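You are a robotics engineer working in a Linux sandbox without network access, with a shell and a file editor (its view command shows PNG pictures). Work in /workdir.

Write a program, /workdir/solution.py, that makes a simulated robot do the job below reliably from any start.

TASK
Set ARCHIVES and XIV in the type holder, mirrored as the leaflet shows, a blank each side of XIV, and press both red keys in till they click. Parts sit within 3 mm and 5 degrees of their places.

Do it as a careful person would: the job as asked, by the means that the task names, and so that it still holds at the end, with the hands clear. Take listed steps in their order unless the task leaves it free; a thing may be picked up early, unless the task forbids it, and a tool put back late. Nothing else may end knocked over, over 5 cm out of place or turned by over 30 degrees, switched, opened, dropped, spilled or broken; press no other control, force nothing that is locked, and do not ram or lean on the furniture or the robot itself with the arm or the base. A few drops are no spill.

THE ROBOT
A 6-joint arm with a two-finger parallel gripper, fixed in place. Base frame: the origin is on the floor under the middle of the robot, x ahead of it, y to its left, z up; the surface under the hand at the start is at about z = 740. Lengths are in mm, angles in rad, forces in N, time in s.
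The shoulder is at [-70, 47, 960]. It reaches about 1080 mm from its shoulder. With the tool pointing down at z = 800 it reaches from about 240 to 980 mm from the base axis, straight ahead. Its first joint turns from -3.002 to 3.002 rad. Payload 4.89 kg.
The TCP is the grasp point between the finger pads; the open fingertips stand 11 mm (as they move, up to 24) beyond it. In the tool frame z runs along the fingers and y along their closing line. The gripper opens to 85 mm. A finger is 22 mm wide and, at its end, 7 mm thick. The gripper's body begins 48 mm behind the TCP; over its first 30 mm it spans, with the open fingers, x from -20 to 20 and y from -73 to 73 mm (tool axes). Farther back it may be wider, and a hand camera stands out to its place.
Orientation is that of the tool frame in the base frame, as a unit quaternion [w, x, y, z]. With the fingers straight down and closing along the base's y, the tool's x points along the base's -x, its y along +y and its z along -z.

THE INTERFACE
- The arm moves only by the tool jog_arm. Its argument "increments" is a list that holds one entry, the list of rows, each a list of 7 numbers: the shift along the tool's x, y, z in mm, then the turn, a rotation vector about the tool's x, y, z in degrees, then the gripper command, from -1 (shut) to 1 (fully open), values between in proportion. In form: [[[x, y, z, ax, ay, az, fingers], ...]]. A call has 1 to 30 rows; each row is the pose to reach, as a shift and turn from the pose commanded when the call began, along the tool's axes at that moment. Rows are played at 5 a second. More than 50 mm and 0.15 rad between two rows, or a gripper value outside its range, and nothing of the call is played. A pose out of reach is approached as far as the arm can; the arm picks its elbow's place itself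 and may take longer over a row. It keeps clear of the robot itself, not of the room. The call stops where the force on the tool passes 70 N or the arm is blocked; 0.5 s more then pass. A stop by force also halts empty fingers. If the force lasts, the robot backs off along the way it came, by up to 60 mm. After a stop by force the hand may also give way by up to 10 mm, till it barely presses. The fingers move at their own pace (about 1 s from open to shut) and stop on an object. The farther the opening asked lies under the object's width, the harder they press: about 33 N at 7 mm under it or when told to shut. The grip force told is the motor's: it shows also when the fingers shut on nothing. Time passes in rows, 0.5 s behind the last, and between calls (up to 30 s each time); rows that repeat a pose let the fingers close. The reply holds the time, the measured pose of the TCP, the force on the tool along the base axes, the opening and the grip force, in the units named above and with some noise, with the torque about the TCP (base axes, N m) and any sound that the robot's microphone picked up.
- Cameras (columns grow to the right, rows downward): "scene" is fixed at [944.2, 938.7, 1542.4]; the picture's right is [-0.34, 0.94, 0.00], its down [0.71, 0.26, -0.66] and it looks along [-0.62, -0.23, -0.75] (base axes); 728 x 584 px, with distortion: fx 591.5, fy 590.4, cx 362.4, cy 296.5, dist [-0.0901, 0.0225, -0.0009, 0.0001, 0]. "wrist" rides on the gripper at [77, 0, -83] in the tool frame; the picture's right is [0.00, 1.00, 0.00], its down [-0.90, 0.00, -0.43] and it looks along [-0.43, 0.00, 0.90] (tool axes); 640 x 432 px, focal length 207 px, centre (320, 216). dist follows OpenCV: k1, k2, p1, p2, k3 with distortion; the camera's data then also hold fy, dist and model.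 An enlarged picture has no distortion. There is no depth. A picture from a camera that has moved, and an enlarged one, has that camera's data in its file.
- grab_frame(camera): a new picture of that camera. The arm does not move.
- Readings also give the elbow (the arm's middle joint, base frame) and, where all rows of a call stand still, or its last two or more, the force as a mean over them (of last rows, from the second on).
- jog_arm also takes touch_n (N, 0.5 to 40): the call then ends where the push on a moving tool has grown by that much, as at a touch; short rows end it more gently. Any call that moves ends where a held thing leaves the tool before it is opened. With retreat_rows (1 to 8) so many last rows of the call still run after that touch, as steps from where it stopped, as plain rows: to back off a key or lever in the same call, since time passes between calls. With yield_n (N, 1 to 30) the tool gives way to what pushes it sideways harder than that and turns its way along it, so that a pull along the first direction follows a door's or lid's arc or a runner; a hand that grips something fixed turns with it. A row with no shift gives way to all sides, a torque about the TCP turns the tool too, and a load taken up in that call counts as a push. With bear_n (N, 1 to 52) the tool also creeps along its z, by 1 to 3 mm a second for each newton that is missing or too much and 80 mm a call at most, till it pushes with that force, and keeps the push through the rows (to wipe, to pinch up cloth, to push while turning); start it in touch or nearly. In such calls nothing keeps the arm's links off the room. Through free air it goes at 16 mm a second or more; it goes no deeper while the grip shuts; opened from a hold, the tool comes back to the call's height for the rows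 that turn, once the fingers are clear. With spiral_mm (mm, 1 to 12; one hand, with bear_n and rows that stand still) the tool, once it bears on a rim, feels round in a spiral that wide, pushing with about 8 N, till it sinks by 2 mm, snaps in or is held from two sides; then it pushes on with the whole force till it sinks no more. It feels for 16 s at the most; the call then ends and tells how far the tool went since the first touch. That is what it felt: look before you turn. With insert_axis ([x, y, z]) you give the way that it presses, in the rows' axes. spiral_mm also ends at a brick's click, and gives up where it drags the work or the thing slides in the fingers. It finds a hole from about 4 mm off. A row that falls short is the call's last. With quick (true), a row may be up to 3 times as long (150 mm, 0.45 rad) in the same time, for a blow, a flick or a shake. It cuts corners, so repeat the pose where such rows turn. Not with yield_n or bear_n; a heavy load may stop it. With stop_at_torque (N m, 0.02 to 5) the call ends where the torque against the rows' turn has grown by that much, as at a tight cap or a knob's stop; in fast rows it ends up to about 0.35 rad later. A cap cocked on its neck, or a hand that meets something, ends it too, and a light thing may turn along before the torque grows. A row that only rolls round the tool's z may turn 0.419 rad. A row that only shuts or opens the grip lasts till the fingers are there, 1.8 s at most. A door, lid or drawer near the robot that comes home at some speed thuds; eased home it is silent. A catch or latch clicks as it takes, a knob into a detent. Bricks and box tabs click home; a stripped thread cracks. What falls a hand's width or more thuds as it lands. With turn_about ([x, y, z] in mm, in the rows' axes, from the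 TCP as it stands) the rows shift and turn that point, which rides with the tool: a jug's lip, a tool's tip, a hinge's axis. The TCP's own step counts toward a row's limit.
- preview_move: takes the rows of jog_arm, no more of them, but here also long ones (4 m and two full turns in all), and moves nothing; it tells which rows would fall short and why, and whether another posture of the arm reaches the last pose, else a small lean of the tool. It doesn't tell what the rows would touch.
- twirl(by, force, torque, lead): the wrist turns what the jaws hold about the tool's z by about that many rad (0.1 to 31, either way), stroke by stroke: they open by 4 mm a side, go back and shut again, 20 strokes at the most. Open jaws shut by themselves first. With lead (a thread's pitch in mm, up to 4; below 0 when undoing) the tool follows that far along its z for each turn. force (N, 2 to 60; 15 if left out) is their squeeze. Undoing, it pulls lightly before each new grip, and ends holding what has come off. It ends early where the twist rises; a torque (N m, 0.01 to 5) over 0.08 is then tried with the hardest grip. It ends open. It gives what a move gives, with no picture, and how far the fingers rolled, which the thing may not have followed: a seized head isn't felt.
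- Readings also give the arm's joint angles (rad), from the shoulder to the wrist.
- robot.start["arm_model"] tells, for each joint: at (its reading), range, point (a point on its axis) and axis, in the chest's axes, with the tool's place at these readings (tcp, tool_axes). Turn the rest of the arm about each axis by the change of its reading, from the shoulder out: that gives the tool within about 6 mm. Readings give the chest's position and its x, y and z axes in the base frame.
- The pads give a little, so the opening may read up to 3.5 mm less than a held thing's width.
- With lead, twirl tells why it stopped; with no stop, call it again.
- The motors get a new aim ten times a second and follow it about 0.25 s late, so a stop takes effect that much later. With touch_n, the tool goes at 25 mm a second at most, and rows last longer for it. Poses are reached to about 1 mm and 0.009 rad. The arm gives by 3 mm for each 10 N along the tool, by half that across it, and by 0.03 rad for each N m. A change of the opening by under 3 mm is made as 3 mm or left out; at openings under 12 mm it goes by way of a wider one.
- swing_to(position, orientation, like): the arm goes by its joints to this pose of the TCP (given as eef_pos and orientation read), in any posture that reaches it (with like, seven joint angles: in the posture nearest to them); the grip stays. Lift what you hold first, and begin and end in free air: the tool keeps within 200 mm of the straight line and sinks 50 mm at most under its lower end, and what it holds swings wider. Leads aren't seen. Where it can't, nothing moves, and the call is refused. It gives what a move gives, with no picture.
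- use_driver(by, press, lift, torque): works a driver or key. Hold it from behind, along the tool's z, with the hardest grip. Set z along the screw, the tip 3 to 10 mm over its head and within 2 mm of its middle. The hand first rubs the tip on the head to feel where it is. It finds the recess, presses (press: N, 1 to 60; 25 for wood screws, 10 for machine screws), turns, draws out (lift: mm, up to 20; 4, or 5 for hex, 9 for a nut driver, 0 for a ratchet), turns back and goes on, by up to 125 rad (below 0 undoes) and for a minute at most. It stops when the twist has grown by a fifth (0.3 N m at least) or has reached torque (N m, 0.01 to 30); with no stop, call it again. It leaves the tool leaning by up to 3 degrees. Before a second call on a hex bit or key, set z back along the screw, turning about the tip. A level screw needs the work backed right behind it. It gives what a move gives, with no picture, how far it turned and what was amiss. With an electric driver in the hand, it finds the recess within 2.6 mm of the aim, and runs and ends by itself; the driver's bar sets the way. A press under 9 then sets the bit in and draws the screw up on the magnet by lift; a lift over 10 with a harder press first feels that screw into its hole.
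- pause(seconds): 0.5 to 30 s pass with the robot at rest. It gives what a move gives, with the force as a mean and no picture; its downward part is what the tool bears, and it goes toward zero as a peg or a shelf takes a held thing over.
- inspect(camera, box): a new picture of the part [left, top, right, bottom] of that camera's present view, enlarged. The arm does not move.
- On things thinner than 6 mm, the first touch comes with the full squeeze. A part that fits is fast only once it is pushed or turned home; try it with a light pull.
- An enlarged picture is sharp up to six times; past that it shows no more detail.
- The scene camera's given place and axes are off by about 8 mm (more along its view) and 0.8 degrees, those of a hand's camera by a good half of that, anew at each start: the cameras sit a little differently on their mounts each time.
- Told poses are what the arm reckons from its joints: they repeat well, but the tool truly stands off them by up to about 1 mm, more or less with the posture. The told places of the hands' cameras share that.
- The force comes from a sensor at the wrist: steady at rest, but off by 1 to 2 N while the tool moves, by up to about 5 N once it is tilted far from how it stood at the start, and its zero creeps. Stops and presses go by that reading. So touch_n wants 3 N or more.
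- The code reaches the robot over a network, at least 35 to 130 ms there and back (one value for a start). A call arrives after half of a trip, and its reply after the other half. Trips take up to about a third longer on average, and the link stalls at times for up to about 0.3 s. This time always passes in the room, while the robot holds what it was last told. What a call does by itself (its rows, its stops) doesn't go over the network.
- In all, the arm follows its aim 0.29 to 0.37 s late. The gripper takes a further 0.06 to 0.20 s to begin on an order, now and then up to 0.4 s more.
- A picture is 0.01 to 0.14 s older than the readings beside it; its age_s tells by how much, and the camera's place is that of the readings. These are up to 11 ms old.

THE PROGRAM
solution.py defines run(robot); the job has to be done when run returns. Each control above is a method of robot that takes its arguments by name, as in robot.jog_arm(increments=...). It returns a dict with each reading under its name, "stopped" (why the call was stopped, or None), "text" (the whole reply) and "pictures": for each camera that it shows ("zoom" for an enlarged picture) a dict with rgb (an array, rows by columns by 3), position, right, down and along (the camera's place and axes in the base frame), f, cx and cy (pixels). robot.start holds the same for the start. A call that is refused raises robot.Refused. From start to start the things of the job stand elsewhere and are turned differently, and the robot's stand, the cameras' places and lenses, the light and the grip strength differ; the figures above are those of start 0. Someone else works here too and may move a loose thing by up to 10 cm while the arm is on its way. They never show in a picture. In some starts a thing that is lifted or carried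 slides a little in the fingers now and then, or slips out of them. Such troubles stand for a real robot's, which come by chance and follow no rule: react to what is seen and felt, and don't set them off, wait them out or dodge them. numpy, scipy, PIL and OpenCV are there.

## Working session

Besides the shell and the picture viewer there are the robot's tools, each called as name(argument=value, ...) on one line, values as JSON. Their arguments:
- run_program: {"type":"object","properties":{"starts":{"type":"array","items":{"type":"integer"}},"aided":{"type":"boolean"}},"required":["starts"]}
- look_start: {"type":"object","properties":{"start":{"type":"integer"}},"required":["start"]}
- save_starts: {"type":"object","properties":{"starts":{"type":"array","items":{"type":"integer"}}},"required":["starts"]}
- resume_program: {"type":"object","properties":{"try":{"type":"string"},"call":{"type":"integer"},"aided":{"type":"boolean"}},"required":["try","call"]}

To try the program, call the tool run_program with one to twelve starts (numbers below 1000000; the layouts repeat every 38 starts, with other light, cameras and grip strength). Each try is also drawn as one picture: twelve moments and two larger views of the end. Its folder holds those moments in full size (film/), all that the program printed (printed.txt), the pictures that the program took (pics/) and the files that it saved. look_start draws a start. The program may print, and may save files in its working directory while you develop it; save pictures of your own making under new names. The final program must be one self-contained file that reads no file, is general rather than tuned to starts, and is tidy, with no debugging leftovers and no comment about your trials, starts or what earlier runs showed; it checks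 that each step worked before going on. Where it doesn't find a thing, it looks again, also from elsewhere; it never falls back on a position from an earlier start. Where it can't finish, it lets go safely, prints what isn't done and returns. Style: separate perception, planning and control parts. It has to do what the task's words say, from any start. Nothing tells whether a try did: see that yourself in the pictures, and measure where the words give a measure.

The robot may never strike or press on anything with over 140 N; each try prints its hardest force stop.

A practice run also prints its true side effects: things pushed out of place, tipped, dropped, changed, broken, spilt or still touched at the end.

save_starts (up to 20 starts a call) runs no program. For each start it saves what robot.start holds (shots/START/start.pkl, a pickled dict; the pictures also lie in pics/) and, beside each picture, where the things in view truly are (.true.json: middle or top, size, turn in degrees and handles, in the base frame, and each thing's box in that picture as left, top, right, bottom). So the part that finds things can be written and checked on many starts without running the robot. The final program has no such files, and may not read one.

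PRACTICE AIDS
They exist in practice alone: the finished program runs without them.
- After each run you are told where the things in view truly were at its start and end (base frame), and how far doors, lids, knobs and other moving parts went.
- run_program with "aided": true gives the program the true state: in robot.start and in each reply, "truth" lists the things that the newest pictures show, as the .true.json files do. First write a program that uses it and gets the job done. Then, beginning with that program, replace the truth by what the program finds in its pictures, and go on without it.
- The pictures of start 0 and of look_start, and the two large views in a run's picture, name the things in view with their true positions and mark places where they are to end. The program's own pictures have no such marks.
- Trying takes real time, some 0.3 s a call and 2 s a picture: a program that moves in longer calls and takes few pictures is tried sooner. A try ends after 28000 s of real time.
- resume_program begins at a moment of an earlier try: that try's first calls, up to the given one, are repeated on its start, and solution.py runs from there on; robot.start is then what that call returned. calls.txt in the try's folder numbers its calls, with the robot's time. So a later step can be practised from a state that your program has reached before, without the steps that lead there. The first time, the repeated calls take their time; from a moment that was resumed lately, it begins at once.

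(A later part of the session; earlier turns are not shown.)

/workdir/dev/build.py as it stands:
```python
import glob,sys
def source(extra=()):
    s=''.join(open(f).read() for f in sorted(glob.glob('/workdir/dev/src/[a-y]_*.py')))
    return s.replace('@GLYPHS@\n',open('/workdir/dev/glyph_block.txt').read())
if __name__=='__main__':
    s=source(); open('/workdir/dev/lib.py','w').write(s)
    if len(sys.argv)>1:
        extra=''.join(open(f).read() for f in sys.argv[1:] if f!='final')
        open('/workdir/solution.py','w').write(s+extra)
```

```bash
cd /workdir/dev; cat src/a_model.py src/h_survey.py; cat x_trace.py
```

```text
"""Set ARCHIVES and XIV in the type holder, mirrored, and lock both lines with the red keys.

Parts of this file: models of the things, geometry, perception, planning, control, and the job.
Lengths are in mm and angles in rad; a pose is a 4x4 matrix, in the base frame unless named.
"""
import itertools
import re
from collections import Counter
from dataclasses import dataclass, field, replace
from functools import lru_cache

import cv2
import numpy as np
from scipy import ndimage, optimize, spatial
from scipy.spatial.transform import Rotation

# =================================================================================================
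# Models of the things
# =================================================================================================

TABLE_Z = 740.0

# The holder's frame lies in the middle of its top: x runs from the red seats along the channels,
# y points to the side marked HEAD.
HOLDER_SIZE = np.array([208.0, 106.8, 18.0])
CHANNEL_Y = (24.4, -24.4)
CHANNEL_LENGTH, CHANNEL_WIDTH, CHANNEL_DEPTH = 179.4, 26.6, 10.0
SEAT_LENGTH = 16.0

TRAY_SIZE = np.array([232.0, 182.0, 10.0])
TRAY_RIM, TRAY_FLOOR = 7.0, 5.0
HAMPER_SIZE, CLOTH_BULGE = (170.0, 210.0, 90.0), 40.0

# The leaflet's sheet and its darker patches: left, top, right, bottom, grey level.
LEAFLET_SIZE, LEAFLET_SLOPE, LEAFLET_FOOT = (420.0, 300.0), np.radians(60), 230.0
LEAFLET_PRINT = [(12, 7, 188, 26, .55), (14, 81, 138, 141, .55), (150, 83, 273, 142, .8),
                 (168, 79, 264, 98, .4), (285, 80, 407, 140, .8), (334, 102, 368, 120, .4),
                 (59, 213, 144, 293, .8), (70, 204, 84, 269, .3), (151, 200, 274, 260, .55),
                 (160, 204, 266, 221, .35), (287, 203, 409, 266, .52), (295, 213, 401, 228, .35),
                 (283, 163, 409, 176, .6)]

# A part's frame lies in its middle and is the holder's when the part is set: x along the line,
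# y to the head of the glyph, z up. O and T are spare letters that stay where they are.
LETTER_WIDTH = dict(A=23.2, R=23.7, C=19.7, H=24.6, I=12.1, V=22.6, E=20.2, S=15.8, X=22.9,
                    O=22.1, T=21.3)
SIZE = {letter: np.array([width, 25.3, 23.0]) for letter, width in LETTER_WIDTH.items()}
SIZE.update(blank=np.array([52.2, 25.3, 19.5]), key=np.array([15.0, 25.0, 28.0]))
RELIEF = 2.0
KEY_NOSE_LENGTH, KEY_NOSE_WIDTH = 7.0, 10.0
KEY_TRAVEL = 1.7  # A key rests this high on its catch till it is pressed.
SAME_BOTH_WAYS, NEARLY_SAME_BOTH_WAYS = ("I", "blank", "key"), ("H", "S", "X")

# Each line from the closed end of its channel to the red seat, as the leaflet shows.
LINES = (("A", "R", "C", "H", "I", "V", "E", "S", "key"), ("blank", "X", "I", "V", "blank", "key"))
WANTED = Counter(itertools.chain(*LINES))
TYPE_SLOTS = [(line, index) for line, kinds in enumerate(LINES) for index in range(len(kinds) - 1)]
KEY_SLOTS = [(line, len(kinds) - 1) for line, kinds in enumerate(LINES)]

@GLYPHS@

# The hand, in the tool frame.
PAD_WIDTH, PAD_THICKNESS, PAD_LENGTH, FULL_GAP = 22.0, 7.5, 37.0, 85.0
CAMERA_PLACE = (77.0, 0.0, -83.0)
CAMERA_PITCH = np.radians(25.45)


def fingertip_z(gap):
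    """How far the fingertips stand beyond the TCP; the fingers swing on 57.5 mm links."""
    return np.sqrt(57.5 ** 2 - (gap / 2 - 5.7) ** 2) - 33.0


def glyph_outlines(letter):
    """The glyph's outlines in mm, each running with the raised face on its left."""
    return [np.array([pair.split(",") for pair in outline.split()], float) / 10
            for outline in GLYPHS[letter].split("|")]


# =================================================================================================
# Geometry
# =================================================================================================

UP = np.array([0.0, 0.0, 1.0])


def pose_of(position=(0, 0, 0), rotation=None):
    pose = np.eye(4)
    pose[:3, 3] = position
    if rotation is not None:
        pose[:3, :3] = rotation
    return pose


def rotation_by(vector):
    return Rotation.from_rotvec(vector).as_matrix()


def level_pose(position, yaw):
    return pose_of(position, rotation_by(yaw * UP))


def yaw_of(pose):
    return np.arctan2(pose[1, 0], pose[0, 0])


def inverse(pose):
    return np.linalg.inv(pose)


def apply(pose, points):
    return np.asarray(points, float) @ pose[:3, :3].T + pose[:3, 3]


def shifted(pose, shift):
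    """The pose (or stack of poses) moved by a shift along the base axes."""
    moved = pose.copy()
    moved[..., :3, 3] += shift
    return moved


def nudged(pose, twist):
    """The pose shifted by twist[:3] and turned about its own origin by twist[3:]."""
    return pose_of(pose[:3, 3] + twist[:3], rotation_by(twist[3:]) @ pose[:3, :3])


def offset(pose, other):
    """Distance and angle between two poses."""
    turn = Rotation.from_matrix(pose[:3, :3].T @ other[:3, :3])
    return np.linalg.norm(pose[:3, 3] - other[:3, 3]), turn.magnitude()


def unit(vectors):
    return vectors / np.maximum(np.linalg.norm(vectors, axis=-1, keepdims=True), 1e-9)


def dot(one, other):
    return (one * other).sum(axis=-1)


def grid(half_x, half_y, step):
    """Points of the plane z = 0 round the origin, as an array of rows (y) by columns (x)."""
    xs, ys = (np.arange(-round(half / step), round(half / step) + 1) * step
              for half in (half_x, half_y))
    x, y = np.meshgrid(xs, ys)
    return np.stack([x, y, np.zeros_like(x)], axis=-1)


def in_rectangle(points, half_x, half_y):
    return (abs(points[..., 0]) <= half_x) & (abs(points[..., 1]) <= half_y)


@dataclass
class Box:
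    pose: np.ndarray
    half: np.ndarray

    def corners(self):
        return apply(self.pose, list(itertools.product(*[(-h, h) for h in self.half])))

    def local(self, points):
        """Points in the box's frame, as three rows: x, y and z."""
        axes = self.pose[:3, :3].T
        return axes @ points.reshape(-1, 3).T - axes @ self.pose[:3, 3:]

    def distance(self, points):
        """Distance of points from the box; negative inside."""
        x, y, z = abs(self.local(points)) - self.half[:, None]
        outside = np.sqrt(np.maximum(x, 0) ** 2 + np.maximum(y, 0) ** 2 + np.maximum(z, 0) ** 2)
        return (outside + np.minimum(np.maximum(np.maximum(x, y), z), 0)).reshape(points.shape[:-1])

    def hides(self, eye, points):
        """Whether the box lies between the eye and each point."""
        start, half = self.local(eye), self.half[:, None]
        ray = self.local(points) - start
        ray[abs(ray) < 1e-9] = 1e-9
        one, other = (-half - start) / ray, (half - start) / ray
        enter, leave = np.minimum(one, other).max(axis=0), np.maximum(one, other).min(axis=0)
        return ((enter < leave) & (enter < 1) & (leave > 0)).reshape(points.shape[:-1])

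    def grown(self, margin):
        return Box(self.pose, self.half + margin)


def box_between(pose, low, high):
    """The box with these opposite corners in the frame of the pose."""
    low, high = np.array(low, float), np.array(high, float)
    return Box(pose @ pose_of((low + high) / 2), abs(high - low) / 2)


@dataclass(eq=False)
class Part:
    """A letter, blank or key where it was last seen, with how well its edges matched."""
    kind: str
    pose: np.ndarray
    share: float = 0.0
    evidence: float = 0.0

    @property
    def position(self):
        return self.pose[:3, 3]

    def box(self):
        return Box(self.pose, SIZE[self.kind] / 2)


def misfit(kind, pose, other):
    """Distance and angle between two poses of a part, as far as its shape tells them apart."""
    flips = np.eye(3)[:3 if kind == "blank" else int(kind in SAME_BOTH_WAYS), ::-1] * np.pi
    return min(offset(pose @ pose_of(rotation=rotation_by(flip)), other)
               for flip in (np.zeros(3), *flips))


def half_height(kind, rotation):
    """Height of a part's middle over its lowest corner."""
    return abs(rotation[2, :3]) @ SIZE[kind] / 2


def resting_rotations():
    """The rotations with which a part lies on each of its faces, upright first."""
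    return [rotation_by(np.multiply(turn, np.pi / 2))
            for turn in ((0, 0, 0), (0, 1, 0), (0, -1, 0), (1, 0, 0), (-1, 0, 0), (2, 0, 0))]


def face_down(pose):
    """The number of the resting rotation that is nearest to how a part lies."""
    return int(np.argmax([face[2] @ pose[2, :3] for face in resting_rotations()]))


def resting_pose(kind, rotation, point, floor):
    return pose_of((*point[:2], floor + half_height(kind, rotation)), rotation)


def holder_boxes(holder):
    """The holder's floor and walls."""
    x, y, height = HOLDER_SIZE / [2, 2, 1]
    end, (head, foot), side = CHANNEL_LENGTH / 2, CHANNEL_Y, CHANNEL_WIDTH / 2
    spans = [(-x, head + side, x, y), (-x, foot + side, x, head - side), (-x, -y, x, foot - side),
             (-x, -y, -end, y), (end, -y, x, y)]
    return ([box_between(holder, (-x, -y, -height), (x, y, -CHANNEL_DEPTH))]
            + [box_between(holder, (x0, y0, -height), (x1, y1, 0)) for x0, y0, x1, y1 in spans])


def tray_boxes(tray):
    """A tray's floor and rims; its frame lies in the middle of its underside."""
    x, y, height = TRAY_SIZE / [2, 2, 1]
    spans = [(-x, -y, x, TRAY_RIM - y), (-x, y - TRAY_RIM, x, y),
             (-x, -y, TRAY_RIM - x, y), (x - TRAY_RIM, -y, x, y)]
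    return ([box_between(tray, (-x, -y, 0), (x, y, TRAY_FLOOR))]
            + [box_between(tray, (x0, y0, 0), (x1, y1, height)) for x0, y0, x1, y1 in spans])


def sheet_pose(leaflet):
    """The frame of the leaflet's sheet, from that of the middle of its lower edge."""
    return leaflet @ pose_of(rotation=rotation_by([LEAFLET_SLOPE, 0, 0]))


def leaflet_boxes(leaflet):
    """The leaflet's sheet, and the space under it that its stand takes."""
    width, height = LEAFLET_SIZE
    return [box_between(sheet_pose(leaflet), (-width / 2, 0, -6), (width / 2, height + 7, 0)),
            box_between(leaflet, (-width / 2, 80, 0), (width / 2, LEAFLET_FOOT, 120))]


def kind_at(slot):
    """The kind of part for a slot, which is given as its line and its number there."""
    return LINES[slot[0]][slot[1]]


def place_in_line(line, index):
    """Where a part belongs in the holder's frame; the line's play is shared out evenly."""
    kinds = LINES[line]
    widths = [SIZE[kind][0] for kind in kinds]
    play = (CHANNEL_LENGTH - sum(widths)) / (len(kinds) + 1)
    x = CHANNEL_LENGTH / 2 - sum(widths[:index]) - widths[index] / 2 - play * (index + 1)
    return pose_of((x, CHANNEL_Y[line], SIZE[kinds[index]][2] / 2 - CHANNEL_DEPTH))


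# =================================================================================================
# Control: looking
# =================================================================================================

LOOK_ROUND_Z, SCAN_DISTANCE, CLOSE_DISTANCE = 1110.0, 260.0, 165.0
MOST_VAIN_SEARCHES = 2


def cube_corners(point, half):
    return Box(pose_of(point), np.full(3, float(half))).corners()


class Survey:
    """Takes the hand's camera round the table and keeps the bench up to date."""

    def __init__(self, hand):
        self.hand, self.bench = hand, Bench()
        self.vain_searches = Counter()

    def look(self, target, distance, slant=np.eye(3), heading=None):
        """Aim the camera at a point; tells whether it could be brought there."""
        hand = self.hand
        try:
            pose = plan_look(hand.arm, hand.joints, self.bench, target, distance, slant, heading)
            hand.travel(pose, self.bench.obstacles(), hold=2)
        except Trouble:
            return False
        if hand.held is None and hand.gap_asked < FULL_GAP:
            hand.set_gap(FULL_GAP)
        return True

    def look_round(self, point, height=LOOK_ROUND_Z):
        """Wide views to three sides, from high over a point."""
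        hand, base = self.hand, self.hand.arm.base * (1, 1, 0)
        out = point * (1, 1, 0) - base
        above = base + unit(out) * np.clip(np.linalg.norm(out) - 60, 400, 750) + height * UP
        joints = hand.arm.joints(pose_of(above, POINTING_DOWN)[None])[0]
        views = []
        for joints[0, 5] in (0.1, 1.4, 2.6):
            hand.travel(hand.arm.tools(joints)[0], self.bench.tall_boxes())
            views.append(hand.view())
        return views

    def find_bench(self):
        """Find the holder, calibrate the camera on it, and find what stands round it."""
        hand, bench = self.hand, self.bench
        scene = hand.scene_view()
        guesses = [scene.middle_at(TABLE_Z), hand.tool[:3, 3]]
        seen = find_holder([scene], guesses[0], 600)
        if hand.tool[2, 3] > TABLE_Z + 200:
            hand.line(shifted(hand.tool, max(LOOK_ROUND_Z - hand.tool[2, 3], 0) * UP))
        for guess in ([] if seen is None else [seen[:3, 3]]) + guesses:
            views = self.look_round(guess)
            holder = find_holder(views, guess, 400)
            if holder is not None:
                break
        else:
            raise Trouble("the holder is not to be seen")
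        bench.holder, middle = holder, holder[:3, 3]
        if np.linalg.norm((middle - guess)[:2]) > 120:
            views = self.look_round(middle)
        self.find_furniture(views)
        for aside in (-180, 180):
            if bench.leaflet is None or len(bench.trays) < 2:
                views += self.look_round(middle + aside * unit(np.cross(UP, middle)))
                self.find_furniture(views)
        self.calibrate(views)
        self.find_furniture(views)

    def find_furniture(self, views):
        bench, middle = self.bench, self.bench.holder[:3, 3]
        leaflet = None if bench.leaflet is None else find_leaflet(views, bench.leaflet[:3, 3], 180)
        leaflet = find_leaflet(views, middle, 450) if leaflet is None else leaflet
        bench.leaflet = bench.leaflet if leaflet is None else leaflet
        bench.clutter = find_hampers(views, middle, 760, [])
        bench.trays = max(find_trays(views, middle, 520, bench.blockers()), bench.trays, key=len)

    def check_furniture(self):
        """Look round once more; if a tray has been moved, the loose parts have to be found anew."""
        bench, trays = self.bench, self.bench.trays
        self.find_furniture(self.look_round(bench.holder[:3, 3]))
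        if any(all(offset(tray, old)[0] > 12 for old in trays) for tray in bench.trays):
            bench.parts = list(bench.seated.values())

    def view_holder(self):
        return self.hand.view(Box(self.bench.holder, HOLDER_SIZE / 2 + 15).corners())

    def calibrate(self, views):
        hand, bench = self.hand, self.bench
        close, outward = [], hand.joints[0]
        for roll, aside in ((2.3, 0), (1.15, 70), (0, 0), (-1.15, -70), (-2.3, 0)):
            heading = outward + np.pi - roll
            target = bench.holder[:3, 3] + rotation_by(heading * UP) @ (0, aside, 0)
            if self.look(target, 220 if aside else CLOSE_DISTANCE, heading=heading):
                close.append(self.view_holder())
        mount, holder = hand.mount, bench.holder
        for _ in range(3):
            mount, holder, agreeing = calibrate_mount(mount, holder, close + views)
< truncated lines 375-399 >
...s(hand.tool)
            guesses = [bench.holder, find_holder([view], bench.holder[:3, 3], 260, held)]
            fits = [fit_holder(guess, view, FLAT, held) for guess in guesses
                    if guess is not None and offset(guess, bench.holder)[1] < np.pi / 2]
            bench.move_holder(max(fits, key=lambda fit: edge_evidence(edges, fit, [view], held)))
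            if self.sight_holder(self.view_holder()):
                return
        raise Trouble("the holder is not to be seen")

    def confirm(self, part, views):
        """Whether a part is still about where it was; its pose is taken anew."""
        found = find_again(part, views, self.bench.blockers(without=part))
        if found:
            part.pose = found.pose
        return found is not None

    def scan(self, point, thorough=False):
        """Look down on the table round a point and bring the loose parts there up to date."""
        hand, bench = self.hand, self.bench
        point = np.array([*point[:2], TABLE_Z + 20])
        if not self.look(point, SCAN_DISTANCE, heading=yaw_of(hand.tool) + 2 if thorough else None):
            return
        frame = level_pose(point, yaw_of(hand.tool))
        views = [hand.view(apply(frame, grid(105, 115, 105).reshape(-1, 3) + (x, y, 0)))
                 for x, y in itertools.product((-80, 80), (-90, 90))]
        fixed = bench.tall_boxes() + [part.box().grown(2) for part in bench.seated.values()]
        for part in bench.loose():
            showing = [view for view in views if view.shows(part.box().corners(), fixed).all()]
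            if showing and not self.confirm(part, showing):
                bench.parts.remove(part)
        letters = [letter for view in views for letter in find_letters(view, bench.floor_at, fixed)]
        for letter in sorted(letters, key=lambda part: -part.evidence):
            if self.is_new(letter.position) and not bench.over_holder(letter.position, 8):
                bench.parts.append(letter)
        for material in ("red", "brass", "steel"):
            self.examine_patches(views, material, 0.3 if thorough else 0.5)

    def is_new(self, point):
        return all(part.box().distance(point) > 2 for part in self.bench.parts)

    def sought(self):
        """The kinds of the missing parts that are not yet given up."""
        return sorted({kind for kind in self.bench.missing()
                       if self.vain_searches[kind] < MOST_VAIN_SEARCHES})

    def kinds_missing(self, material):
        """What an unknown part of a material may be; brass may also be a spare letter."""
        kinds = {kind for kind in self.sought() if material_of(kind) == material}
        if kinds and material == "brass":
            kinds |= set(GLYPHS) - set(WANTED) - {part.kind for part in self.bench.parts}
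        return sorted(kinds)

    def examine_patches(self, views, material, least):
        """Examine the strongest unexplained patches of a material while such parts are missing."""
        if not self.kinds_missing(material):
            return
        bench, visited = self.bench, []
        known = bench.tall_boxes() + [box.grown(2) for box in bench.part_boxes()]
        patches = [patch for view in views
                   for patch in find_patches(view, material, bench.floor_at, known)]
        for strength, middle in sorted(patches, key=lambda patch: -patch[0]):
            fresh = self.is_new(middle) and all(np.linalg.norm(middle - at) > 16 for at in visited)
            if fresh and strength > least and len(visited) < 4 and self.kinds_missing(material):
                visited.append(middle)
                self.examine(middle, self.kinds_missing(material))

    def examine(self, point, kinds):
        """Look at an unknown part from several sides, till it is clear what and how it lies."""
        bench, views, part = self.bench, [], None
        for view in self.views_round(point, 38):
            views.append(view)
            if len(views) > 1:
                part, lead = identify(kinds, views, point, bench.floors_at(point), bench.blockers())
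                if lead > 12 and part.share > 0.6:
                    break
        if part:
            self.accept(part, views)

    def views_round(self, point, half):
        """Yields slanting views of the cube round a point, from up to four sides."""
        inward = np.arctan2(*(self.hand.arm.base - point)[1::-1])
        for azimuth in inward + np.array([-1.0, 1.0, 2.5, -2.5]):
            if self.look(point, CLOSE_DISTANCE, tilted(azimuth, 0.55)):
                yield self.hand.view(cube_corners(point, half))

    def accept(self, part, views):
        """Put a fitted part on the bench if it is credible; the holder's lines can mimic one."""
        bench = self.bench
        plain = part.evidence > 28 or not bench.over_holder(part.position)
        if (plain and part.share > 0.52 and convincing(part, views, bench.blockers())
                and self.is_new(part.position)):
            bench.parts.append(part)

    def search(self, near):
        """Scan one place after another, nearest to a point first, while parts are missing."""
        bench = self.bench
        homes = np.array([pose[:3, 3] for pose in (*bench.trays, bench.holder)])
        cells = grid(800, 800, 200).reshape(-1, 3) + near
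        around = cells[spatial.distance.cdist(cells[:, :2], homes[:, :2]).min(axis=1) < 260]
        homes, around = (sorted(places, key=lambda place: np.linalg.norm(place - near))
                         for places in (homes, around))
        for places, thorough in ((homes, False), ([near, *homes], True), (around, False)):
            for place in places:
                if self.sought():
                    self.scan(place, thorough)
        if self.sought():
            self.search_holder()
        self.vain_searches.update(self.sought())

    def search_holder(self):
        """Look for fallen parts that have the colour of what they lie on: type, or the holder."""
        bench = self.bench
        for slot in self.proofread(bench.seated):
            if self.sought():
                self.examine(bench.place_of(slot)[:3, 3] + SIZE["A"][2] * UP, self.sought())
        fits = []
        for x in (-72, 0, 72) if "blank" in self.sought() else ():
            views = list(self.views_round(apply(bench.holder, (x, 0, 0)), 60))
            if len(views) > 1:
                blank = find_blank_by_edges(views, bench.supports_on_holder(x), bench.blockers())
                fits.append((blank, views))
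        if fits:
            self.accept(*max(fits, key=lambda fit: fit[0].evidence))

    def sight_seated(self, slot, view):
        """Whether a view shows a slot's part in its place."""
        part = self.bench.seated[slot]
        return self.confirm(part, [view]) and self.bench.in_place(part, slot)

    def proofread(self, slots):
        """Look at seated parts from several sides; gives the slots where they are not in place."""
        bench, doubtful = self.bench, sorted(slots)
        self.find_holder_again()
        for turn in np.radians([90, -90, 0, 180]):
            heading = yaw_of(bench.holder) + turn
            if not doubtful or not self.look(bench.holder[:3, 3], 200, heading=heading):
                continue
            self.sight_holder(self.view_holder())
            for end in (-107, 107):
                here = [slot for slot in doubtful if place_in_line(*slot)[0, 3] * end > 0]
                if here:
                    half = box_between(bench.holder, (-end / 6, -45, 0), (end, 45, 18))
                    view = self.hand.view(half.corners())
                    doubtful = [slot for slot in doubtful
                                if slot not in here or not self.sight_seated(slot, view)]
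        return doubtful

# ---- development only ----
import pickle, traceback, time as _time, sys as _sys, io as _io
np.set_printoptions(suppress=True, precision=2, linewidth=200)
class Logged:
    def __init__(self, robot):
        self._r, self.start, self.Refused, self.log, self.tag = robot, robot.start, robot.Refused, [], ''
        self.last = robot.start; self.n = 0; self.truth = None; self.leant = []
    def __getattr__(self, name):
        def call(**kw):
            r = getattr(self._r, name)(**kw); self.n += 1
            if 'eef_pos' in r: self.last = r
            if r.get('truth'): self.truth = r['truth']
            for cam, p in (r.get('pictures') or {}).items():
                p = dict(p); p['rgb'] = cv2.imencode('.png', np.asarray(p['rgb']))[1]
                s = _state.get('setter'); b = s.bench; h = s.hand
                self.log.append(dict(tag=self.tag, n=self.n, cam=cam, pic=p, truth=r.get('truth'), read={k: v for k, v in self.last.items() if k not in ('pictures', 'arm_model', 'truth')},
                                     holder=b.holder, parts=[(q.kind, q.pose) for q in b.parts], held=h.held and (h.held.part.kind, h.held.grasp)))
                print(f'      #{self.n} pic {len(self.log) - 1}')
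            if name == 'jog_arm':
                extra = [l for l in r['text'].splitlines() if not any(l.startswith(k) for k in ('time_s', 'eef_pos', 'orientation', 'force', 'wrist_torque', 'finger_gap', 'grasp_force', 'joint angles', 'elbow', 'chest', 'mean force', 'joints allow'))]
                print(f"      #{self.n} t={r['time_s']:.0f} rows={len(kw['increments'][0])} {({k: v for k, v in kw.items() if k != 'increments'}) or ''} pos={r['eef_pos']} F={r['force']} gap={r['finger_gap']} {(r['stopped'] or '')[:70]} {' | '.join(extra)[:300]}")
                if 'leant' in r['text']: self.leant.append(self.n)
            return r
        return call
def _fmt(x):
    if isinstance(x, Part): return f"{x.kind}@{x.position.round(1)} yaw {np.degrees(yaw_of(x.pose)):.1f} up {x.pose[2,:3].round(2)} sh {x.share:.2f} ev {x.evidence:.0f}"
    if isinstance(x, Transfer):
        lean = lambda T: round(np.degrees(np.arctan2(T[2, 0], -T[2, 2])))
        return f"T[{_fmt(x.part)} w{x.width} lean {lean(x.part.pose @ x.grasp)}>{lean(x.target @ x.grasp)} to {x.target[:3,3].round()} final {x.final} sq {x.square} c{x.cost:.1f}]"
    if isinstance(x, View): return 'view'
    if isinstance(x, np.ndarray): return str(x[:3, 3].round(1)) if x.shape == (4, 4) else str(x.round(1))
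    if isinstance(x, (list, tuple)): return '(' + ','.join(map(_fmt, x[:6])) + ')' if not (x and isinstance(x[0], Box)) else 'boxes'
    if isinstance(x, float): return f'{x:.2f}'
    return str(x)[:40] if isinstance(x, (str, int, bool, type(None), np.bool_)) else ''
_state = {}
def _trace(owner, name, after=None, before=True):
    f = owner[name] if isinstance(owner, dict) else getattr(owner, name)
    def g(*a, **k):
        if before: print(f"{name}({', '.join(filter(None, map(_fmt, a)))})"); _state['robot'].tag = name
        try: r = f(*a, **k)
        except Trouble as e:
            print(f'!! {name}: {e}'); raise
        if after: print(f'   {name} ->', after(r, *a))
        return r
    if isinstance(owner, dict): owner[name] = g
    else: setattr(owner, name, g)
def _rel(pose, ref):
    d = inverse(ref) @ pose
    return f"d={d[:3,3].round(2)} r={np.degrees(Rotation.from_matrix(d[:3,:3]).as_rotvec()).round(1)}"
for _n in ('advance', 'approach', 'grip', 'insert', 'put_down', 'put_away', 'recover', 'lock', 'stand_clear'): _trace(Typesetter, _n)
for _n in ('search', 'examine', 'find_holder_again'): _trace(Survey, _n)
_trace(Survey, 'proofread', lambda r, *a: r)
_trace(Survey, 'scan', lambda r, s, *a: ' '.join(p.kind for p in s.bench.loose()) + ' missing ' + str(s.bench.missing()))
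_trace(Survey, 'find_bench', lambda r, s: f"mount {_rel(s.hand.mount, s.hand.told_mount)} holder {_fmt(s.bench.holder)} {np.degrees(yaw_of(s.bench.holder)):.1f} leaflet {_fmt(s.bench.leaflet)} trays {_fmt(s.bench.trays)} clutter {len(s.bench.clutter)}")
_trace(globals(), 'identify', lambda r, *a: _fmt(r), False)
_trace(globals(), 'calibrate_mount', lambda r, *a: '%.2f' % r[2], False)
_trace(globals(), 'find_again', lambda r, p, *a: f'{p.kind} None' if r is None else f'{p.kind} {_rel(r.pose, p.pose)} sh {r.share:.2f}', False)
_trace(globals(), 'find_in_hand', lambda r, k, pose, *a: None if r is None else f'{_rel(r.pose, pose)} sh {r.share:.2f}', False)
_trace(globals(), 'plan_look', None, False); _trace(globals(), 'plan_way', None, False)
_sh = Survey.sight_holder
def _sight(self, view):
    b = self.bench; old = b.holder; bl = b.part_boxes() + self.hand.held_boxes(view.tool)
    pose, share = fit_pose(holder_edges(), old, [view], LEVEL, WIDE_REACH, bl)
    r = _sh(self, view)
    print('   holder', r, _rel(b.holder if r else pose, old), 'sh %.2f' % share); return r
Survey.sight_holder = _sight
_line = Hand.line
def _l(self, pose, *a, **k):
    r = _line(self, pose, *a, **k); print('         err(tool)', _rel(self.tool, pose)); return r
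Hand.line = _l
_init = Typesetter.__init__
def _i(self, hand): _init(self, hand); _state['setter'] = self
Typesetter.__init__ = _i
def _judge(things):
    things = things['things'] if isinstance(things, dict) else things
    h = [t for t in things if 'holder' in t['name']][0]; H = level_pose((*h['centre'][:2], 758), np.radians(h['yaw'])); out = []
    for slot in TYPE_SLOTS + KEY_SLOTS:
        k = kind_at(slot); P = H @ place_in_line(*slot)
        c = [t for t in things if (f'letter {k.lower()} ' if len(k) == 1 else k) in t['name']]
        if not c: out.append(f'{k}:unseen'); continue
        t = min(c, key=lambda t: np.linalg.norm(np.array(t['centre']) - P[:3, 3])); d = apply(inverse(P), t['centre'])
        a = (t['yaw'] - h['yaw'] + 90) % 360 - 90; a = a - 180 if k in SAME_BOTH_WAYS and a > 90 else a
        bad = np.linalg.norm(d) > 2.5 or abs(a) > 3 or t['tilt'] > 3
        out.append(f'{k}:BAD{d.round(1)},{a:.0f},{t["tilt"]:.0f}' if bad else f'{k}:{d[0]:.1f}')
    return ' '.join(out)
_run = run
def run(robot):
    robot = _state['robot'] = Logged(robot); t0 = _time.process_time(); out = _sys.stdout; _sys.stdout = f = open('trace.txt', 'w', buffering=1)
    try: _run(robot)
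    except Exception: traceback.print_exc(file=f)
    finally:
        s = _state['setter']; b = s.bench
        if robot.truth:
            robot.grab_frame(camera='wrist'); print('JUDGE', _judge(robot.truth))
        print('END CPU', round(_time.process_time() - t0), 'calls', robot.n, 'pics', len(robot.log), 't', robot.last['time_s'], 'leant', robot.leant[:12])
        f.close(); _sys.stdout = out
        print('\n'.join(f'{n}x ' * (n > 1) + l for l, n in Counter(l[:300] for l in open('trace.txt').read().splitlines() if l.startswith(('Setting', 'Pressing', 'Stopped', 'Not done', 'Both', 'JUDGE', 'END', 'Traceback', '  File')) or 'Error' in l).items()))
        pickle.dump(dict(log=robot.log, mount=s.hand.mount, base=s.hand.arm.base, bench=(b.holder, b.leaflet, b.trays, [(c.pose, c.half) for c in b.clutter]), parts=[(p.kind, p.pose) for p in b.parts]), open('log.pkl', 'wb'))
```

```bash
cd /workdir/dev; python3 build.py x_trace.py; wc -l ../solution.py
```

```text
2577 ../solution.py
```

run_program(starts=[26,4], aided=true)

```text
start 26: the program ran to its end; ended at 1042 s after 590 calls; force stops 0; side effects: none; picture: runs/027_start26/film.png
truly, at the start (base frame, mm): type holder middle [435.0, 771.0, 749.0], turned -30.0 degrees; letter a type middle [770.0, 625.0, 757.0], turned 180.0 degrees; letter r type middle [705.0, 735.0, 757.0], turned 180.0 degrees; letter c type middle [705.0, 625.0, 757.0], turned 180.0 degrees; letter h type middle [770.0, 680.0, 757.0], turned 180.0 degrees; letter i type middle [705.0, 680.0, 757.0], turned 180.0 degrees; letter v type middle [147.0, 640.0, 757.0], turned 15.0 degrees; letter e type middle [621.0, 646.0, 757.0], turned -22.0 degrees; letter s type middle [615.0, 728.0, 757.0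], turned -6.0 degrees; blank spacer middle [230.0, 736.0, 755.0], turned 176.0 degrees; letter x type middle [92.0, 634.0, 757.0], turned 176.0 degrees; letter i type middle [662.0, 678.0, 757.0], turned -144.0 degrees; letter v type middle [99.0, 676.0, 757.0], turned -110.0 degrees; blank spacer middle [130.0, 742.0, 755.0], turned 176.0 degrees; red locking key middle [248.0, 667.0, 753.0], turned 5.0 degrees; red locking key middle [141.0, 686.0, 759.0], turned 176.0 degrees
truly, at the end (base frame, mm): type holder middle [435.0, 771.0, 749.0], turned -30.0 degrees; letter a type middle [515.0, 752.0, 760.0], turned -30.0 degrees; letter r type middle [494.0, 764.0, 760.0], turned -30.0 degrees; letter c type middle [476.0, 775.0, 760.0], turned -30.0 degrees; letter h type middle [456.0, 786.0, 760.0], turned -30.0 degrees; letter i type middle [440.0, 795.0, 760.0], turned -30.0 degrees; letter v type middle [414.0, 755.0, 760.0], turned -31.0 degrees; letter e type middle [407.0, 815.0, 760.0], turned -30.0 degrees; letter s type middle [391.0, 825.0, 760.0], turned -30.0 degrees; blank spacer middle [477.0, 717.0, 758.0], turned 150.0 degrees; letter x type middle [445.0, 736.0, 760.0], turned -31.0 degrees; letter i type middle [429.0, 745.0, 760.0], turned 149.0 degrees; letter v type middle [425.0, 804.0, 760.0], turned -30.0 degrees; blank spacer middle [381.0, 774.0, 758.0], turned 149.0 degrees; red locking key middle [352.0, 791.0, 762.0], turned -30.0 degrees; red locking key middle [376.0, 833.0, 762.0], turned -30.0 degrees
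2x Setting the R: none is found that can be gripped.
Both lines are set and locked.
JUDGE A:0.9 R:0.4 C:1.3 H:0.9 I:1.1 V:1.2 E:1.8 S:1.2 blank:0.1 X:0.8 I:0.3 V:-0.0 blank:-0.4 key:-0.1 key:-0.0
END CPU 182 calls 590 pics 201 t 1041.8 leant [49, 50]

start 4: the program ran to its end; ended at 887 s after 474 calls; force stops 0; side effects: none; picture: runs/027_start4/film.png
truly, at the start (base frame, mm): type holder middle [343.0, 801.0, 749.0], turned 4.0 degrees; letter a type middle [680.0, 689.0, 757.0], turned -168.0 degrees; letter r type middle [594.0, 784.0, 757.0], turned -168.0 degrees; letter c type middle [617.0, 676.0, 757.0], turned -168.0 degrees; letter h type middle [643.0, 744.0, 757.0], turned -75.0 degrees; letter i type middle [724.0, 790.0, 752.0], turned -2.0 degrees; letter v type middle [10.0, 736.0, 757.0], turned 4.0 degrees; letter e type middle [528.0, 653.0, 757.0], turned 162.0 degrees; letter s type middle [511.0, 754.0, 757.0], turned 119.0 degrees; blank spacer middle [135.0, 785.0, 755.0], turned 180.0 degrees; letter x type middle [4.0, 675.0, 757.0], turned 180.0 degrees; letter i type middle [542.0, 716.0, 757.0], turned -168.0 degrees; letter v type middle [105.0, 683.0, 757.0], turned 165.0 degrees; blank spacer middle [35.0, 785.0, 755.0], turned 180.0 degrees; red locking key middle [137.0, 731.0, 753.0], turned 161.0 degrees; red locking key middle [173.0, 734.0, 753.0], turned -21.0 degrees
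truly, at the end (base frame, mm): type holder middle [343.0, 801.0, 749.0], turned 4.0 degrees; letter a type middle [419.0, 831.0, 760.0], turned 4.0 degrees; letter r type middle [396.0, 829.0, 760.0], turned 4.0 degrees; letter c type middle [374.0, 828.0, 760.0], turned 4.0 degrees; letter h type middle [352.0, 826.0, 760.0], turned 4.0 degrees; letter i type middle [353.0, 777.0, 760.0], turned 5.0 degrees; letter v type middle [315.0, 823.0, 760.0], turned 4.0 degrees; letter e type middle [293.0, 822.0, 760.0], turned 4.0 degrees; letter s type middle [275.0, 821.0, 760.0], turned 5.0 degrees; blank spacer middle [297.0, 773.0, 758.0], turned -176.0 degrees; letter x type middle [370.0, 778.0, 760.0], turned 5.0 degrees; letter i type middle [333.0, 825.0, 760.0], turned -176.0 degrees; letter v type middle [335.0, 776.0, 760.0], turned 5.0 degrees; blank spacer middle [408.0, 782.0, 758.0], turned -175.0 degrees; red locking key middle [263.0, 771.0, 762.0], turned 5.0 degrees; red locking key middle [259.0, 820.0, 762.0], turned 4.0 degrees
Both lines are set and locked.
JUDGE A:0.1 R:0.7 C:0.6 H:0.9 I:0.5 V:0.0 E:-0.4 S:-0.1 blank:0.3 X:-0.0 I:0.8 V:0.4 blank:0.1 key:-0.5 key:-0.0
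END CPU 122 calls 474 pics 131 t 886.5 leant []
```

View /workdir/runs/027_start26/film.png

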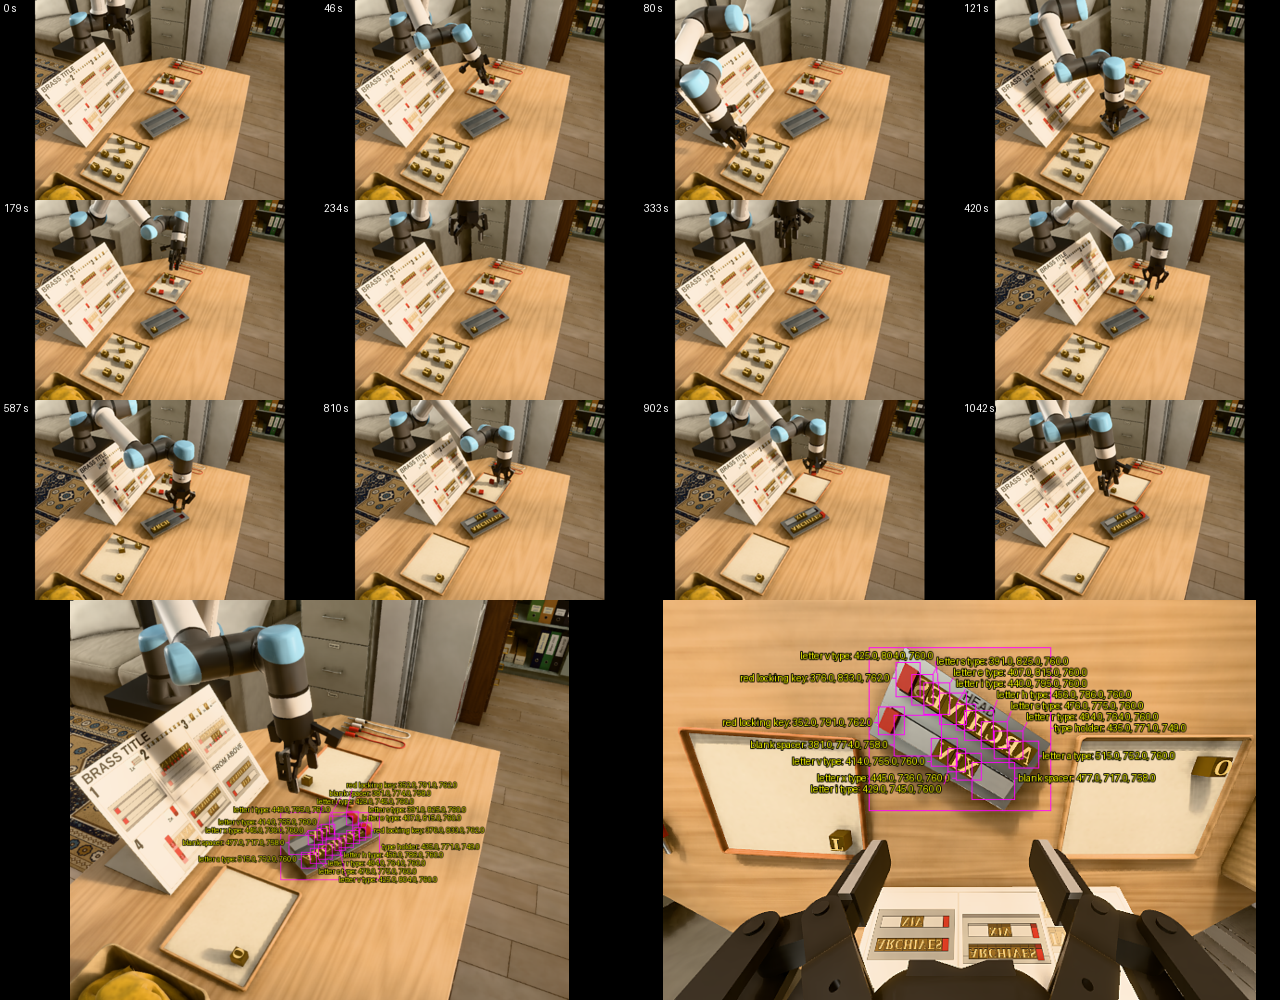

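```bash
cd /workdir/runs/027_start26; grep -n -v "^      #\|^         err" trace.txt | cut -c1-220 | head -90; grep -n "#4[7-9] \|#5[0-2] " trace.txt | cut -c1-420
```

```text
1:find_bench()
21:   calibrate_mount -> 1.00
22:   find_bench -> mount d=[-0.97 -1.7   2.07] r=[-0.3  0.1  0.5] holder [433.7 770.3 758.1] -30.7 leaflet [494.6 528.4 740. ] trays ([173.9 680.9 740. ],[703.7 670.8 740. ]) clutter 2
23:scan([173.9 680.9 740. ])
29:examine([248.4 668.3 760. ], (key))
34:   identify -> (key@[247.6 667.2 752.5] yaw -164.6 up [-1.  0.  0.] sh 0.92 ev 62,36.73)
35:examine([139.2 687.1 760. ], (key))
40:   identify -> (key@[140.7 686.1 759. ] yaw -3.7 up [0. 0. 1.] sh 0.99 ev 64,43.03)
41:examine([128.7 742.6 760. ], (blank))
46:   identify -> (blank@[129.3 741.9 754.8] yaw -4.0 up [0. 0. 1.] sh 0.89 ev 83,75.03)
47:examine([229.1 735.9 760. ], (blank))
52:   identify -> (blank@[229.  735.6 754.8] yaw -3.9 up [0. 0. 1.] sh 0.90 ev 76,67.54)
53:   scan -> X T V V key key blank blank missing ['A', 'R', 'C', 'H', 'I', 'I', 'E', 'S']
54:scan([703.7 670.8 740. ])
60:   scan -> X T V V key key blank blank H R A O E C S I I missing []
61:search([433.7 770.3 758.1])
62:advance((0,0))
63:approach(T[A@[769.2 624.3 756.5] yaw 179.6 up [0. 0. 1.] sh 0.96 ev 87 w30.0 lean 26>26 to [344. 680. 752.] final False sq False c29.5])
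67:   find_again -> A d=[-0.11  0.26  0.  ] r=[0.  0.  0.1] sh 1.00
68:grip(T[A@[769.3 624.1 756.5] yaw 179.7 up [0. 0. 1.] sh 0.96 ev 87 w30.0 lean 26>26 to [344. 680. 752.] final False sq False c29.5])
76:put_down(T[A@[769.3 624.1 756.5] yaw 179.7 up [0. 0. 1.] sh 0.96 ev 87 w30.0 lean 26>26 to [344. 680. 752.] final False sq False c29.5])
88:scan([343.7 680.5 751.5])
95:   find_again -> T d=[ 0.65 -1.38  0.  ] r=[0.  0.  0.2] sh 0.95
96:   find_again -> V d=[-0.83  1.82  0.  ] r=[ 0.   0.  -0.3] sh 0.95
97:   find_again -> key d=[ 0.   -0.83  0.59] r=[ 0.1  0.  -0. ] sh 0.90
98:   find_again -> key d=[-1.66  1.11  0.  ] r=[0.  0.  0.3] sh 0.87
99:   find_again -> blank d=[-0.77  0.95  0.  ] r=[ 0.   0.  -0.4] sh 0.92
100:   find_again -> A d=[-0.91 -1.14  0.  ] r=[0.  0.  7.4] sh 0.97
101:   scan -> X T V V key key blank blank H R O E C S I I A missing []
102:advance((0,0))
103:approach(T[A@[342.8 679.4 751.5] yaw 7.4 up [0. 0. 1.] sh 0.96 ev 87 w23.2 lean 0>0 to [513. 751. 760.] final True sq True c1.3])
106:   find_again -> A d=[0.7  0.46 0.  ] r=[0. 0. 0.] sh 1.00
107:grip(T[A@[343.4 680.  751.5] yaw 7.4 up [0. 0. 1.] sh 0.96 ev 87 w23.2 lean 0>0 to [513. 751. 760.] final True sq True c1.3])
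115:insert(T[A@[343.4 680.  751.5] yaw 7.4 up [0. 0. 1.] sh 0.96 ev 87 w23.2 lean 0>0 to [513. 751. 760.] final True sq True c1.3], (0,0))
118:   find_in_hand -> d=[ 0.66 -0.15 -0.09] r=[-0.6  0.1 -0.2] sh 0.96
119:   holder True d=[0.2  1.02 0.62] r=[ 0.   0.  -0.1] sh 0.87
123:   find_in_hand -> d=[-0.03  0.03 -0.05] r=[ 0.1  0.1 -0.1] sh 0.99
124:   holder True d=[-0.02 -0.05  0.08] r=[0.  0.  0.1] sh 0.92
135:   holder True d=[-0.11  0.21 -0.41] r=[ 0.   0.  -0.1] sh 0.91
136:   find_again -> A d=[0.41 0.36 0.  ] r=[0.  0.  0.8] sh 0.97
137:advance((0,1))
144:!! advance: none is found that can be gripped
145:Setting the R: none is found that can be gripped.
146:recover()
147:find_holder_again()
152:   holder True d=[ 0.02 -0.12 -0.25] r=[ 0.  0. -0.] sh 0.94
153:scan([ 387.9  674.8 1109.6])
159:examine([249.1 669.4 760. ], (key))
164:   identify -> (key@[246.6 666.4 753.7] yaw 127.8 up [-1.   -0.01  0.  ] sh 0.76 ev 43,28.54)
165:examine([129.1 685.9 760. ], (key))
170:   identify -> (key@[141.2 686.  759. ] yaw -3.6 up [0. 0. 1.] sh 0.91 ev 55,46.20)
171:examine([611.5 649.8 760. ], (C,E,H,I,O,R))
176:   identify -> (E@[621.  645.7 756.5] yaw -21.6 up [0. 0. 1.] sh 0.91 ev 69,21.25)
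177:examine([158.5 643.3 760. ], (C,H,I,O,R,S))
184:   identify -> (V@[146.5 639.7 756.5] yaw 14.7 up [0. 0. 1.] sh 0.95 ev 80,36.06)
185:examine([607.9 728.9 760. ], (C,H,I,O,R,S))
190:   identify -> (S@[614.9 727.5 756.5] yaw -5.8 up [0. 0. 1.] sh 0.74 ev 56,16.60)
191:examine([225.1 736.9 760. ], (blank))
196:   identify -> (blank@[229.1 735.4 754.8] yaw -3.9 up [0. 0. 1.] sh 0.93 ev 80,70.99)
197:   scan -> T key key E V S blank missing ['R', 'C', 'H', 'I', 'I', 'V', 'blank', 'X']
198:search([ 387.9  674.8 1109.6])
199:scan([433.5 770.2 757.8], False)
205:   find_again -> T d=[0.91 0.5  0.  ] r=[ 0.   0.  -0.5] sh 0.80
206:   find_again -> key d=[ 0.01 -1.51 -0.27] r=[ 0.3  0.  -0. ] sh 0.97
207:   scan -> T key key E V S blank missing ['R', 'C', 'H', 'I', 'I', 'V', 'blank', 'X']
208:scan([174.3 691.  740. ], False)
214:   find_again -> T d=[-2.15  0.42  0.  ] r=[0.  0.  0.2] sh 0.94
215:   find_again -> key d=[-0.01  1.37 -0.19] r=[ 0.2  0.  -0. ] sh 0.86
216:   find_again -> key d=[-1.23  0.11  0.  ] r=[ 0.   0.  -0.5] sh 0.99
217:   find_again -> V d=[-0.68 -0.22  0.  ] r=[0. 0. 0.] sh 0.93
218:   find_again -> blank d=[-0.3  -0.34  0.  ] r=[ 0.  0. -0.] sh 0.72
219:examine([128.8 743.7 760. ], (blank))
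224:   identify -> (blank@[129.4 742.  754.8] yaw -3.8 up [0. 0. 1.] sh 0.88 ev 70,57.43)
225:   scan -> T key key E V S blank X V blank missing ['R', 'C', 'H', 'I', 'I']
226:scan([703.7 685.4 740. ], False)
234:   find_again -> E d=[-1.35  0.08  0.  ] r=[ 0.   0.  -0.8] sh 0.91
235:   find_again -> S d=[-0.89  0.97  0.  ] r=[ 0.   0.  -0.6] sh 0.86
236:   scan -> T key key E V S blank X V blank H R O C I I missing []
237:advance((0,1))
244:!! advance: none is found that can be gripped
245:Setting the R: none is found that can be gripped.
246:recover()
247:find_holder_again()
251:   holder True d=[ 0.08 -0.11 -0.14] r=[ 0.  0. -0.] sh 0.94
252:scan([ 387.2  674.5 1110.4])
258:examine([248.7 669.1 760. ], (key))
263:   identify -> (key@[247.5 666.8 752.5] yaw -163.9 up [-1.  0.  0.] sh 0.78 ev 40,18.27)
264:examine([128.6 686.7 760. ], (key))
269:   identify -> (key@[140.9 686.  759. ] yaw -3.8 up [0. 0. 1.] sh 0.94 ev 62,55.41)
270:examine([158.7 643.6 760. ], (C,E,H,I,O,R))
66:      #47 pic 25
69:      #48 t=85 rows=1  pos=[779.6, 589.7, 802.5] F=[-0.2, -0.1, -0.1] gap=36.9  
71:      #49 t=88 rows=8 {'touch_n': 4} pos=[774.8, 603.4, 775.7] F=[-0.1, -0.5, -0.7] gap=36.9  the upper arm leant on something, up to 15 N
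73:      #50 t=89 rows=1  pos=[775.0, 603.4, 776.2] F=[-0.3, -0.9, 1.4] gap=24.0  the upper arm leant on something, up to 6 N
74:      #51 t=90 rows=3  pos=[774.7, 603.4, 817.3] F=[0.1, -0.3, -1.6] gap=24.0  
77:      #52 t=95 rows=22  pos=[380.1, 697.7, 843.4] F=[2.2, 0.1, -0.5] gap=24.0  
```

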